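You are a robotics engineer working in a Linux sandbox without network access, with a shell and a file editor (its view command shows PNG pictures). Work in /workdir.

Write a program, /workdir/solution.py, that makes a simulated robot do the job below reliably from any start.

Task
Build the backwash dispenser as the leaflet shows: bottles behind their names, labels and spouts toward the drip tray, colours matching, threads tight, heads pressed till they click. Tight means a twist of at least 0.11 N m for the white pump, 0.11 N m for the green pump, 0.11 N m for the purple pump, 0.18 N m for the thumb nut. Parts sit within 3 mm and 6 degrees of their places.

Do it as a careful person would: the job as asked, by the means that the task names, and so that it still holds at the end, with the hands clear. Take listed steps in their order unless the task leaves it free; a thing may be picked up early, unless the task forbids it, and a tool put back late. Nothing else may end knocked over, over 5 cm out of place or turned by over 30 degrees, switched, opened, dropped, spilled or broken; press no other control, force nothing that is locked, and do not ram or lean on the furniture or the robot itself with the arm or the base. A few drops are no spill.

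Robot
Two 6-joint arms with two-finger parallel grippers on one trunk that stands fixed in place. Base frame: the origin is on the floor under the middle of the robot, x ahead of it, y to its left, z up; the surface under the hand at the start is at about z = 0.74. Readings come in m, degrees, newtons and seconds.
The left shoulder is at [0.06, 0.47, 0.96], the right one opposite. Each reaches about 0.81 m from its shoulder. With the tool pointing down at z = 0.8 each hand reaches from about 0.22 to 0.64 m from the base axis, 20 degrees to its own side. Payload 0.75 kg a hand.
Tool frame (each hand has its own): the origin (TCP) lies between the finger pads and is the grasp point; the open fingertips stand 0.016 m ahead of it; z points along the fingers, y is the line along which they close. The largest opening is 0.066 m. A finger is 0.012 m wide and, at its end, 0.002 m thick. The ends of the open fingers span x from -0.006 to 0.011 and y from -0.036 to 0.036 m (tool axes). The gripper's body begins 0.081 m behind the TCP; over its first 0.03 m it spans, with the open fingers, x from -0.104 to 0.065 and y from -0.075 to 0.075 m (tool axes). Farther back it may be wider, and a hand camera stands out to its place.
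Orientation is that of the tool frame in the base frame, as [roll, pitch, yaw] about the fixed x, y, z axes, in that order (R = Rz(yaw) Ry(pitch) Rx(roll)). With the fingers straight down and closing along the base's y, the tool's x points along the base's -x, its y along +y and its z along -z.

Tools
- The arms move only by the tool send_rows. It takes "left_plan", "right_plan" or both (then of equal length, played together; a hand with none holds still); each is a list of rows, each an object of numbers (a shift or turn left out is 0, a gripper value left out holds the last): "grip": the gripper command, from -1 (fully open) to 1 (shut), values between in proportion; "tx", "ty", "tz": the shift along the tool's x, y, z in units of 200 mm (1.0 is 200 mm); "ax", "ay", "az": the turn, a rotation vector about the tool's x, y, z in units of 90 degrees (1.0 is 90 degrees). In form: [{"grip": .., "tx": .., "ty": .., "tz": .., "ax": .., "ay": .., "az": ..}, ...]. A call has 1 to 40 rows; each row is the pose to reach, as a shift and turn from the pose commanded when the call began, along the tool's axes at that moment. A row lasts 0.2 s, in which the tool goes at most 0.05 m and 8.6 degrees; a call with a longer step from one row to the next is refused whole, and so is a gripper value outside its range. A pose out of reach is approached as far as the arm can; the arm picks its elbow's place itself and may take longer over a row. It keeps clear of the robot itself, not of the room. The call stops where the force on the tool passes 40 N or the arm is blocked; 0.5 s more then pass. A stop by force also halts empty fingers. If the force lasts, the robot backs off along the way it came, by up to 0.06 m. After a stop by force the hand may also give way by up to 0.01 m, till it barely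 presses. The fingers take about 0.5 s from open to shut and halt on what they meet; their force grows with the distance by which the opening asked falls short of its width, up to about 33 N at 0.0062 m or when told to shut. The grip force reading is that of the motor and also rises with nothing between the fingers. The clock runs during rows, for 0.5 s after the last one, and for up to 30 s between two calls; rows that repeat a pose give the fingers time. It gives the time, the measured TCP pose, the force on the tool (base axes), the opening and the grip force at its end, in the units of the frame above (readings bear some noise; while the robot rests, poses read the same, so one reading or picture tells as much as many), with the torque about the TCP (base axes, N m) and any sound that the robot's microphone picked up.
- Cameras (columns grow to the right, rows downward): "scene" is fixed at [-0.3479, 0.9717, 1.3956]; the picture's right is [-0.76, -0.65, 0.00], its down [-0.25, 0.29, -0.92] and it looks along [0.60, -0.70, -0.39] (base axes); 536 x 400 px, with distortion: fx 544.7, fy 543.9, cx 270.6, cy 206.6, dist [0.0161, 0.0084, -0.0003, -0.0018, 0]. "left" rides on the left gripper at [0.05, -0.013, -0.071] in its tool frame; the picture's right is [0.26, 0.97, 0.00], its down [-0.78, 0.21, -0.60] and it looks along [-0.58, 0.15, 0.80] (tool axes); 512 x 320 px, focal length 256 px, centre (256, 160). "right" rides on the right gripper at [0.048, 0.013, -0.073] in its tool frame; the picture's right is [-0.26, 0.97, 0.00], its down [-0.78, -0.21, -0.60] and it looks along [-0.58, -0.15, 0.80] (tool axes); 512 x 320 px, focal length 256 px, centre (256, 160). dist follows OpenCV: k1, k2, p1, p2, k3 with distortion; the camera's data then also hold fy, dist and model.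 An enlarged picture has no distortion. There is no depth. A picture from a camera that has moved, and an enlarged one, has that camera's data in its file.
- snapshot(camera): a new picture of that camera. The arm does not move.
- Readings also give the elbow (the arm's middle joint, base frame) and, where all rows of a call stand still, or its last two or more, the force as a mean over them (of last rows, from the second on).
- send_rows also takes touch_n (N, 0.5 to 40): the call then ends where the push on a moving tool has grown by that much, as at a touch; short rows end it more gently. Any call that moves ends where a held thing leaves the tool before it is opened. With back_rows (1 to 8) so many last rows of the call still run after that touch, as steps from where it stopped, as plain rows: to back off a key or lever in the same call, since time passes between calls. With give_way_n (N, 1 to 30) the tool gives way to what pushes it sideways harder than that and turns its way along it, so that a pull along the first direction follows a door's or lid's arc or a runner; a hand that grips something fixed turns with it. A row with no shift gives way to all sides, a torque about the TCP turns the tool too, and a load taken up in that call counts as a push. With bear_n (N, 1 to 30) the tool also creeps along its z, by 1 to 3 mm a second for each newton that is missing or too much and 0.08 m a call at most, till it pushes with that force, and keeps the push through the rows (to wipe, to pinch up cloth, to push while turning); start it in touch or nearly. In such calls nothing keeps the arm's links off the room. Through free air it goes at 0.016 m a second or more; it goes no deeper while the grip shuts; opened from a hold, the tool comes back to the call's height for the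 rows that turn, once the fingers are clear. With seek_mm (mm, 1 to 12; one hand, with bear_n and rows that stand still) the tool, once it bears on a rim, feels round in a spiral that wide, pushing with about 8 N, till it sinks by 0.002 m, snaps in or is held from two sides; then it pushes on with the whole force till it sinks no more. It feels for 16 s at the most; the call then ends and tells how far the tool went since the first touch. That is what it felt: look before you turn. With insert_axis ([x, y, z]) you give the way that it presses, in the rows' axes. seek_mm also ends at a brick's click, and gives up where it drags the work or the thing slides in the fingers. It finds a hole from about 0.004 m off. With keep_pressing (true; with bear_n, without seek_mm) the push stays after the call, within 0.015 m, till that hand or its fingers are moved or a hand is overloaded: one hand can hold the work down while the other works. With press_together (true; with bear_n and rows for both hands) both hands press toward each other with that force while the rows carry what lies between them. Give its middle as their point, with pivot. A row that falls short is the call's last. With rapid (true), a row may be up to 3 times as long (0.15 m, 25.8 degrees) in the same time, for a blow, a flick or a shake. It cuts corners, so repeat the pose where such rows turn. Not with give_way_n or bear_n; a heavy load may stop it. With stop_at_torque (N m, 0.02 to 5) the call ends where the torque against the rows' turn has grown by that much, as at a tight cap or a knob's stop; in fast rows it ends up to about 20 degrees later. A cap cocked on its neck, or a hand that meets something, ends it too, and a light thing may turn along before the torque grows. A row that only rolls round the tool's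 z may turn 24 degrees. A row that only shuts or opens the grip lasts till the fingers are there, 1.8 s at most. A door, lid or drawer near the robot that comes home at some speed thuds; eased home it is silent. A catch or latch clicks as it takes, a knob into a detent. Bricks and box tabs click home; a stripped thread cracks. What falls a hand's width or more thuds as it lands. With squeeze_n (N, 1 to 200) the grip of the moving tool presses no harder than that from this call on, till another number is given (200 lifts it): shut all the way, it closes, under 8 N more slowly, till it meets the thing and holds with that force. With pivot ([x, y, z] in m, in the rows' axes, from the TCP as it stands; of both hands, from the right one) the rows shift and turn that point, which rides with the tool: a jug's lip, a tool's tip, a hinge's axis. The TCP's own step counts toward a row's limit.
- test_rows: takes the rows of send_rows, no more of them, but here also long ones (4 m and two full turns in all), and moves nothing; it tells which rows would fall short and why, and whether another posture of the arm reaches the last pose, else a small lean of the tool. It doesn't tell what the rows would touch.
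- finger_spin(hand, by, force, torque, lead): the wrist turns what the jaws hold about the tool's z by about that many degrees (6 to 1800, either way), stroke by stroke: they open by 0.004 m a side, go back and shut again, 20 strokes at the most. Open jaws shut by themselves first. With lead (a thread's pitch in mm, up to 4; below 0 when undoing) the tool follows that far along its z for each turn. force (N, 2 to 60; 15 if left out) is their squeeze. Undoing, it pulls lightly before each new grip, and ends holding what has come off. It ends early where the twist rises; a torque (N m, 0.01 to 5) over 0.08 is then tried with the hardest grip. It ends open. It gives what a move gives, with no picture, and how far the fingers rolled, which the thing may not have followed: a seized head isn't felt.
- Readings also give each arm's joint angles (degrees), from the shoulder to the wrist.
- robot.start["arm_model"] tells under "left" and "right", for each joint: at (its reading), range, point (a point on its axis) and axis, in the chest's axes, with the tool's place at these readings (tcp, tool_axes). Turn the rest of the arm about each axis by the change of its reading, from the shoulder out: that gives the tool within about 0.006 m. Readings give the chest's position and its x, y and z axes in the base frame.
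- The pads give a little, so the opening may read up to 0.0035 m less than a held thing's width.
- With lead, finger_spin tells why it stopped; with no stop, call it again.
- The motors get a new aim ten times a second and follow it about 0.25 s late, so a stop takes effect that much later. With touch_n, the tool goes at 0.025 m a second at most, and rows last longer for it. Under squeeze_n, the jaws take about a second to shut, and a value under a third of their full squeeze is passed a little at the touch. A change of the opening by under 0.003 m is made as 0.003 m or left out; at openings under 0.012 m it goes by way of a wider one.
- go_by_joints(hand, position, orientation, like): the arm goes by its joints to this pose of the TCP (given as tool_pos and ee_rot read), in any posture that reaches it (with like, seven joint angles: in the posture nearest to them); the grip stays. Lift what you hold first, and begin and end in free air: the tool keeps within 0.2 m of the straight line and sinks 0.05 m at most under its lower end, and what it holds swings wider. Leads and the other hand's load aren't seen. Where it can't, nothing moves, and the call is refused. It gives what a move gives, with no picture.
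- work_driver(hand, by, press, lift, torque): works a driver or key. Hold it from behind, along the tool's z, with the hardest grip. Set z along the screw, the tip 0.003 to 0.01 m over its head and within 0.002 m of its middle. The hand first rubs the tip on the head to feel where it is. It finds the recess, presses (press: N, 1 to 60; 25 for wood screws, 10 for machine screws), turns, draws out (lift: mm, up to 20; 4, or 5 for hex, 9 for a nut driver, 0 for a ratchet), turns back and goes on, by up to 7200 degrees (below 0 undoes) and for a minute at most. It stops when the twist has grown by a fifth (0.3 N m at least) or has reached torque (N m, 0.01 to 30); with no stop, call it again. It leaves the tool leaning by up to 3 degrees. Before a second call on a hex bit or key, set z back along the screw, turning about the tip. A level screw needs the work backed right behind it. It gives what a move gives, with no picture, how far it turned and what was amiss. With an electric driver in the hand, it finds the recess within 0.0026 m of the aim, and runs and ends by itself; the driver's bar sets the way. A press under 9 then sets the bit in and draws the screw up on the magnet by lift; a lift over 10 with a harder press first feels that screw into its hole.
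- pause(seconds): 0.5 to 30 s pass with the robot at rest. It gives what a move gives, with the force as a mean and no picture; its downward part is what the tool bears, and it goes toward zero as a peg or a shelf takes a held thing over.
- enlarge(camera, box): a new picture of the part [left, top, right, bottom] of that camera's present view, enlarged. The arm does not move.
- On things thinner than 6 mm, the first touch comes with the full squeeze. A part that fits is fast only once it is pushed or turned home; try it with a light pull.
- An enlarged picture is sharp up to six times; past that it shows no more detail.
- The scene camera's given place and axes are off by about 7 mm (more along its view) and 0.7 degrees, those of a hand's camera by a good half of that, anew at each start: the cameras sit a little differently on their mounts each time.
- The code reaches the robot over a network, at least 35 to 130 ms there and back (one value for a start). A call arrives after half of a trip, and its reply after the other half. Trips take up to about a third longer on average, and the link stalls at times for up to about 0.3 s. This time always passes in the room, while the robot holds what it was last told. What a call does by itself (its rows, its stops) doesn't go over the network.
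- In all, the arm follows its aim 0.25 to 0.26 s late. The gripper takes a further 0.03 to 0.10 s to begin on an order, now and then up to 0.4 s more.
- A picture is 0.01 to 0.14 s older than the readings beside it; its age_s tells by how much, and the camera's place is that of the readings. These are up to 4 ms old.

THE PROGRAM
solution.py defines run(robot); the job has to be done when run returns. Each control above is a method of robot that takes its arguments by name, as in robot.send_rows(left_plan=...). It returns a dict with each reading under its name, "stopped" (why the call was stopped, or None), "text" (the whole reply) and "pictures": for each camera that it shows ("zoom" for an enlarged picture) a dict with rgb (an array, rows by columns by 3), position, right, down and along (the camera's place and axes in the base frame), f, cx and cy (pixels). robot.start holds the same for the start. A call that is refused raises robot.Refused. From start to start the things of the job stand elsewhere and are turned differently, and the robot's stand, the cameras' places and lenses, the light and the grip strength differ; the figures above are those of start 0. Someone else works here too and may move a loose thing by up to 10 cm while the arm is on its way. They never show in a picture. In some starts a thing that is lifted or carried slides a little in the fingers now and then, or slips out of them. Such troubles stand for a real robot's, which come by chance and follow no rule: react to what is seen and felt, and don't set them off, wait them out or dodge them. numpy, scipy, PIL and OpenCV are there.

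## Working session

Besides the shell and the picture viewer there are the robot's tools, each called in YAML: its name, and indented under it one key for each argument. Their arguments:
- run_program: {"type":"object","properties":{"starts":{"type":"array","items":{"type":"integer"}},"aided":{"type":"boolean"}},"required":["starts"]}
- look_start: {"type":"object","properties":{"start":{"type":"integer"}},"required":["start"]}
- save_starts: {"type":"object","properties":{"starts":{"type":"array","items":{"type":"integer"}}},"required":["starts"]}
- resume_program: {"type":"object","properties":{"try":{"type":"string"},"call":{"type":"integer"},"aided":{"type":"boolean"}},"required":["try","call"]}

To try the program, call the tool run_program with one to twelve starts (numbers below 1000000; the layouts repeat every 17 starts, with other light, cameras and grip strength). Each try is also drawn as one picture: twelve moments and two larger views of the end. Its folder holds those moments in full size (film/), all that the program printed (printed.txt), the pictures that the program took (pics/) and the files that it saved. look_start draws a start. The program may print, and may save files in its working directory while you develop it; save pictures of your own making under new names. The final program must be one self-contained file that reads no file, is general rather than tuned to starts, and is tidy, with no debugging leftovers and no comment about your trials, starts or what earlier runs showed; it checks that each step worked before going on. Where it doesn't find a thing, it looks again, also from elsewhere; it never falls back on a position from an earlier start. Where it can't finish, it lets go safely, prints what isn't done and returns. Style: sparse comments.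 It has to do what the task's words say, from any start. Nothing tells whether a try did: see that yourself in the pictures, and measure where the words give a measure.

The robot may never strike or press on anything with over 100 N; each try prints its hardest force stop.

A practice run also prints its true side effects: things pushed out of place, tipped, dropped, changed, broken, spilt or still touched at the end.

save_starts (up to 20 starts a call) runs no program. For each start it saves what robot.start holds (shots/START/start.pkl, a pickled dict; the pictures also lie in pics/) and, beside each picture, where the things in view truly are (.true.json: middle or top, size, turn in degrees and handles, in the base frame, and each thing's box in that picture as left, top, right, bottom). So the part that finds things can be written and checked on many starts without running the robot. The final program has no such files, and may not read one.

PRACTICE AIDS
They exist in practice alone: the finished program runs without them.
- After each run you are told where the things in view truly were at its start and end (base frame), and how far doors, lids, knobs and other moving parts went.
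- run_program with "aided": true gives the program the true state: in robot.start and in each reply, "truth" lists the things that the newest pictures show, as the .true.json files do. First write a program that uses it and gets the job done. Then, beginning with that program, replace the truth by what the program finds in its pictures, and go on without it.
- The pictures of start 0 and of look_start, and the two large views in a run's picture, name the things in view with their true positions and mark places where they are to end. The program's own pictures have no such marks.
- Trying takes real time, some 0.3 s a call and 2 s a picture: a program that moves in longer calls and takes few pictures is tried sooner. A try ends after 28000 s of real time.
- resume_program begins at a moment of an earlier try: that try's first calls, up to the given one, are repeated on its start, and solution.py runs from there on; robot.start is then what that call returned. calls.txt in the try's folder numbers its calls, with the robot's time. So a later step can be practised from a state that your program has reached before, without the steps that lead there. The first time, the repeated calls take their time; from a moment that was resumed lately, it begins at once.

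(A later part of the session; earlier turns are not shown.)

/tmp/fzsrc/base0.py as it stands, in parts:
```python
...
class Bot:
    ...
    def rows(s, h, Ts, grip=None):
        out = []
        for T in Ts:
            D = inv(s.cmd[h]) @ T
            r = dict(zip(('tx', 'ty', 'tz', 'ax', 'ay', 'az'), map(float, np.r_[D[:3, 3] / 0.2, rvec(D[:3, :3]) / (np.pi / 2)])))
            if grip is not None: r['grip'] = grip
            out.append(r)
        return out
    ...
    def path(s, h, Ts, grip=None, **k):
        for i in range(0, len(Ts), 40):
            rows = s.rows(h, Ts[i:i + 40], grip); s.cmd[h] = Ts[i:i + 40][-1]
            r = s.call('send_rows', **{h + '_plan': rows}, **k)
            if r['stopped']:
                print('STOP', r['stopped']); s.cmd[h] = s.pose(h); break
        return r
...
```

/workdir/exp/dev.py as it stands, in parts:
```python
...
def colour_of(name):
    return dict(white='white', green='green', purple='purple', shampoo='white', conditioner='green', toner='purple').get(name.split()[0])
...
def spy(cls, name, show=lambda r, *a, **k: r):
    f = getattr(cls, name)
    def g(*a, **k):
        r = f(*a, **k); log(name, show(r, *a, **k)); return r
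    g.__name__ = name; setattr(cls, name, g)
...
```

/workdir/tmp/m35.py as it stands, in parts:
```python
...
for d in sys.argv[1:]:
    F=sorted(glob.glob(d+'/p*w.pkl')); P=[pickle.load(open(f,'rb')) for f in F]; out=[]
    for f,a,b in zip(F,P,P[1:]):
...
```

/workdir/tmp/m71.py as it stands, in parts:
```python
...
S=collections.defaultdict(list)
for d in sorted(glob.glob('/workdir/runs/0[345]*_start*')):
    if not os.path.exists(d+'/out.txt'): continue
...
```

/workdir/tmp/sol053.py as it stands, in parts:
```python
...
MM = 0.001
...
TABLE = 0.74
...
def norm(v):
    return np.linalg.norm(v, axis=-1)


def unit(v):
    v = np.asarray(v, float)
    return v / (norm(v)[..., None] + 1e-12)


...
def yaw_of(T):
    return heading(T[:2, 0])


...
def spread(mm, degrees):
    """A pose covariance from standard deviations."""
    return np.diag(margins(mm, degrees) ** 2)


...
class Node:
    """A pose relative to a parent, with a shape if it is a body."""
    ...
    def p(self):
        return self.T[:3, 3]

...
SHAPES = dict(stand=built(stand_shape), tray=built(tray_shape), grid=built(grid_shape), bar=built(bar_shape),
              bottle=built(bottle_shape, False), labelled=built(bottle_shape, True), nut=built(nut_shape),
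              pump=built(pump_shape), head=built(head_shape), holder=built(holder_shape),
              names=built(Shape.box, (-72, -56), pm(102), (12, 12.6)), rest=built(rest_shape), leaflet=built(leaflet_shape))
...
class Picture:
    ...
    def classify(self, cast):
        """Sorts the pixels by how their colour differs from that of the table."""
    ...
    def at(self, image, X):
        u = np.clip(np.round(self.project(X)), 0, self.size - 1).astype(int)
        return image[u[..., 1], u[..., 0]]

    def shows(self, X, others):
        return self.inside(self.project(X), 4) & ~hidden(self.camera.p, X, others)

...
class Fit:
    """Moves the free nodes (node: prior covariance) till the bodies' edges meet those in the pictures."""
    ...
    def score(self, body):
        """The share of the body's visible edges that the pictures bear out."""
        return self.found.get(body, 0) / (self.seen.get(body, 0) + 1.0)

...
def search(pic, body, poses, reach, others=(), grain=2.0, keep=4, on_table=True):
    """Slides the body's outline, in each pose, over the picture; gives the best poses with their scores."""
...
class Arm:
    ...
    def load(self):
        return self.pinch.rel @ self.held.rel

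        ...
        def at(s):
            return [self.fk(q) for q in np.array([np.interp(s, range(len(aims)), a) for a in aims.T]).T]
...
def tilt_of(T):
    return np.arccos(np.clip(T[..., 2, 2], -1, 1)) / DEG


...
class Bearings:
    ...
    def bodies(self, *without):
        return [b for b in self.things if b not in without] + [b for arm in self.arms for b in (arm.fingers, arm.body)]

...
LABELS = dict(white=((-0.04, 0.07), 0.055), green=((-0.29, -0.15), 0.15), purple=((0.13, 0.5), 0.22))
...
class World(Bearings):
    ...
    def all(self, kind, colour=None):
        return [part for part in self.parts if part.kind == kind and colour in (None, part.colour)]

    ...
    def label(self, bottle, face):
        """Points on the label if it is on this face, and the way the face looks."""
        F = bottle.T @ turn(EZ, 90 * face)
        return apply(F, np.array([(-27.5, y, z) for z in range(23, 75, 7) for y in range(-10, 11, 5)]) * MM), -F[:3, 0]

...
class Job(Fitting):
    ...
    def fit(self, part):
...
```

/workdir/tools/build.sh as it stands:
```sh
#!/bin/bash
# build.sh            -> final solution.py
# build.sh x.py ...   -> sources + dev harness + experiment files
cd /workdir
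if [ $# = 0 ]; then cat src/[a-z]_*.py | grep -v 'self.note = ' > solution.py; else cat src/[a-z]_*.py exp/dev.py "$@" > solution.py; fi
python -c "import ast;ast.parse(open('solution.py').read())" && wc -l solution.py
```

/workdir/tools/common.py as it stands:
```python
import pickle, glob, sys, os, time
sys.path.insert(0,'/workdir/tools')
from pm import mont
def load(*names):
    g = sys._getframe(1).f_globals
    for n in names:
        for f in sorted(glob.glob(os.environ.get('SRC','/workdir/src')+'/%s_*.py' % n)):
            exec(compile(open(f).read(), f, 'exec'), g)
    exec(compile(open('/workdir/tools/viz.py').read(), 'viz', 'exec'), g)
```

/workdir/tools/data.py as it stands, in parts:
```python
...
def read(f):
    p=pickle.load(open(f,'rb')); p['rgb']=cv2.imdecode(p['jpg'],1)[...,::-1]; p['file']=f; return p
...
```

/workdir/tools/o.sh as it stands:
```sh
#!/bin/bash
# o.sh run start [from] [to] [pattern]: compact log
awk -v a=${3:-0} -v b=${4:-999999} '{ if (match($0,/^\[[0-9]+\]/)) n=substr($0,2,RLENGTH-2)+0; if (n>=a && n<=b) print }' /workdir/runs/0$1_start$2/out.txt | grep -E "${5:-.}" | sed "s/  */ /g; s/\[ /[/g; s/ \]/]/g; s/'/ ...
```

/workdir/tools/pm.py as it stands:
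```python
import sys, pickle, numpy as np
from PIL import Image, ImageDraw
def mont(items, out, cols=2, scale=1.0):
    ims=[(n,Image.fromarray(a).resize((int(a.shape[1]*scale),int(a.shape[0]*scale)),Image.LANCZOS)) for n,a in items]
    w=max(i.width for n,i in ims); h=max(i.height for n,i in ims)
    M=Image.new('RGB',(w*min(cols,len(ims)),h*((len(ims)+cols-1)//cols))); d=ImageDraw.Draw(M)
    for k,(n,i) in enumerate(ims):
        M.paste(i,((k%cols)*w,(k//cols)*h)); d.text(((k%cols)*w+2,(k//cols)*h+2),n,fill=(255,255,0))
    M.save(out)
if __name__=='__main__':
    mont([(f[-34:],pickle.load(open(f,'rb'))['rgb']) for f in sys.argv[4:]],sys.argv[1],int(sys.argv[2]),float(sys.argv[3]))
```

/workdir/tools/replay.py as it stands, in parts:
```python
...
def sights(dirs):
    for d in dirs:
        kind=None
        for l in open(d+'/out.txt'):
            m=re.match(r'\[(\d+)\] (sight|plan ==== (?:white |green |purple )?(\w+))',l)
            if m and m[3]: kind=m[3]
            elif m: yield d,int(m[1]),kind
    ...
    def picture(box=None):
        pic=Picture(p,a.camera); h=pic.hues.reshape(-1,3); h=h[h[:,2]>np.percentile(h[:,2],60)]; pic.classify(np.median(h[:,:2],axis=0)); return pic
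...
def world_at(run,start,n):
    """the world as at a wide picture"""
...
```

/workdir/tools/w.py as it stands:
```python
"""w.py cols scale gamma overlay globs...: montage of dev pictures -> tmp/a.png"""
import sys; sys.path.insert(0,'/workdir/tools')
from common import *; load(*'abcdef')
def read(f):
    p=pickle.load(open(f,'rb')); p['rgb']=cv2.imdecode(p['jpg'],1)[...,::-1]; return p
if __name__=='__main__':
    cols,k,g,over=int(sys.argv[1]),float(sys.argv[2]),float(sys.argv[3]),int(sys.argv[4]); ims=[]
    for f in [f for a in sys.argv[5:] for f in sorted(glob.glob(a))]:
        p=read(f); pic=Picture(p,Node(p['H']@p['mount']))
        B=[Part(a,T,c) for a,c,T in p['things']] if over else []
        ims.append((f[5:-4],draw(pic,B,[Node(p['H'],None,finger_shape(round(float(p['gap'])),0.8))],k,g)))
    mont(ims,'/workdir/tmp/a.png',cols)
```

```bash
cd /workdir; ls runs/053_start311 | head; ls runs/053_start311/pics | wc -l; ls runs/053_start311/pics | grep png | head -100 | tr '\n' ' '; cat tools/clean.py; cat tools/p.py
```

```text
calls.txt
film
film.png
pics
printed.txt
solution.py
1414
000_left.png 000_right.png 000_scene.png 006_left.png 008_left.png 010_left.png 013_left.png 016_left.png 019_left.png 021_left.png 025_left.png 031_right.png 033_right.png 035_right.png 038_right.png 041_right.png 044_right.png 048_right.png 051_right.png 052_zoom.png 054_right.png 055_zoom.png 056_zoom.png 057_zoom.png 058_zoom.png 059_zoom.png 060_zoom.png 061_zoom.png 063_zoom.png 064_zoom.png 065_zoom.png 066_zoom.png 067_zoom.png 068_zoom.png 069_zoom.png 070_zoom.png 073_right.png 074_zoom.png 075_zoom.png 076_zoom.png 077_zoom.png 078_zoom.png 079_zoom.png 080_zoom.png 081_zoom.png 082_zoom.png 085_right.png 086_zoom.png 087_zoom.png 088_zoom.png 090_right.png 091_zoom.png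 094_right.png 095_zoom.png 096_zoom.png 097_zoom.png 098_zoom.png 099_zoom.png 1001_left.png 1008_left.png 1018_right.png 1020_right.png 1024_right.png 1026_right.png 1028_left.png 1029_left.png 102_right.png 1030_right.png 1031_zoom.png 1033_left.png 1034_right.png 1035_zoom.png 1037_left.png 1038_right.png 1039_zoom.png 1041_left.png 1042_right.png 1043_zoom.png 1045_left.png 1046_right.png 1047_zoom.png 1060_left.png 1061_right.png 1062_zoom.png 1068_left.png 1069_right.png 106_left.png 1070_zoom.png 1073_right.png 1075_right.png 1077_right.png 107_zoom.png 1083_right.png 1089_right.png 1094_right.png 1099_right.png 109_left.png 1104_right.png 1109_right.png 1114_right.png """exec: replays the pictures of a run without harness: w=calibrated(run,start); then w.next_wide()"""
exec(open('/workdir/tools/replay.py').read())
import os, json
def png(f):
    j=json.load(open(f[:-3]+'json')); j['rgb']=cv2.imread(f)[...,::-1]; return j
def calibrated(run,start):
    F=sorted(glob.glob('/workdir/runs/%03d_start%d/pics/*.png'%(run,start)),key=lambda f:int(os.path.basename(f).split('_')[0])); F=F[3:]
    w=Job(FakeRobot(start)); w.F=F; w.k=-1
    def next_wide():
        w.k+=1
        while 'zoom' in F[w.k]: w.k+=1
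        p=png(F[w.k]); a=w.arms['right' in F[w.k]]; w.n=os.path.basename(F[w.k])
        C=frame(Rotation.from_matrix(np.c_[p['right'],p['down'],p['along']]).as_matrix(),p['position'])
        a.q=a.ik(C@inv(a.given)); a.fix=np.zeros(6); a.hand.rel=a.pose(a.q); a.fingers.shape=finger_shape(round(float(a.gap)),.8)
        wide=Picture(p,a.camera); Z=list(itertools.takewhile(lambda f:'zoom' in f,F[w.k+1:]))
        if a.casts: wide.classify(np.median(a.casts,axis=0))
        def enl(wide,X,*_):
            P=[Picture(png(z),a.camera) for z in Z]; P=[p for p in P if p.inside(p.project(X)).mean()>=wide.inside(wide.project(X)).mean()-.03]
            return sorted(P,key=lambda p:-p.f)[:1]
        a.enlarge=enl; return a,wide
    w.next_wide=next_wide; w.go=w.travel=lambda *a:None; w.vantage=lambda arm,*a:(1,arm.q)
    for a in w.arms:
        a.given=a.camera.rel; a.reset=lambda q:None; a.picture=lambda:next_wide()[1]
        a.grip=lambda gap,a=a:setattr(a,'gap',gap-.1); a.update=lambda a=a:setattr(a.hand,'rel',a.pose(a.q))
    w.calibrate(); return w
"""p.py run start cols scale gamma n...: montage of a clean run's pictures"""
import sys,glob,cv2,numpy as np
sys.path.insert(0,'/workdir/tools')
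from pm import mont
r,s,c,k,g=sys.argv[1:6]
fs=[f for n in sys.argv[6:] for f in sorted(glob.glob('/workdir/runs/%03d_start%s/pics/%03d_*.png'%(int(r),s,int(n))))]
mont([(f.split('/')[-1],(255*(cv2.resize(cv2.imread(f),(512,320))[...,::-1]/255.)**(1/float(g))).astype(np.uint8)) for f in fs],'/workdir/tmp/a.png',int(c),float(k))
```

View /workdir/runs/053_start311/film.png

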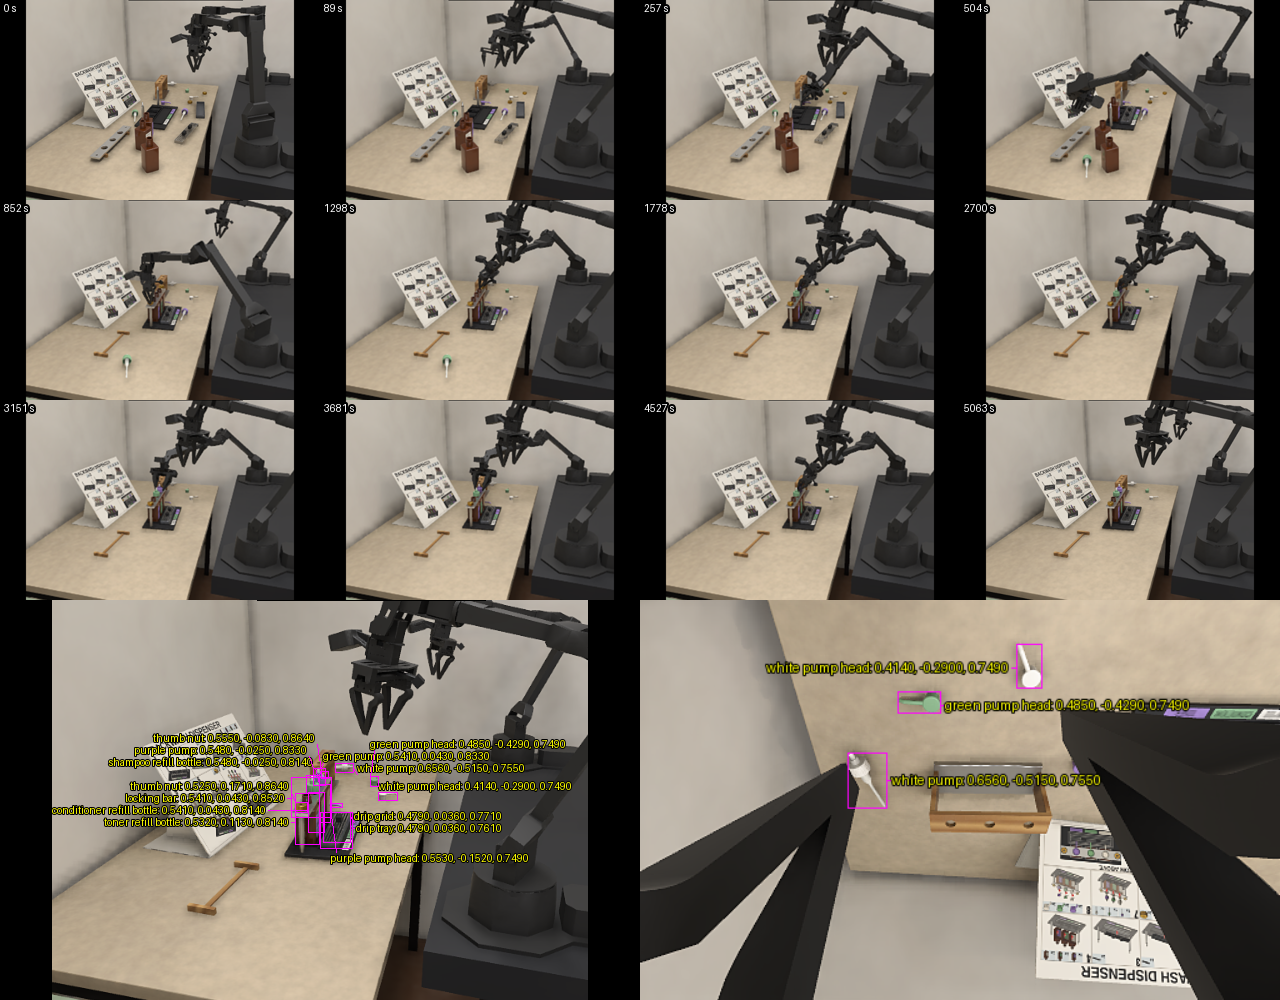

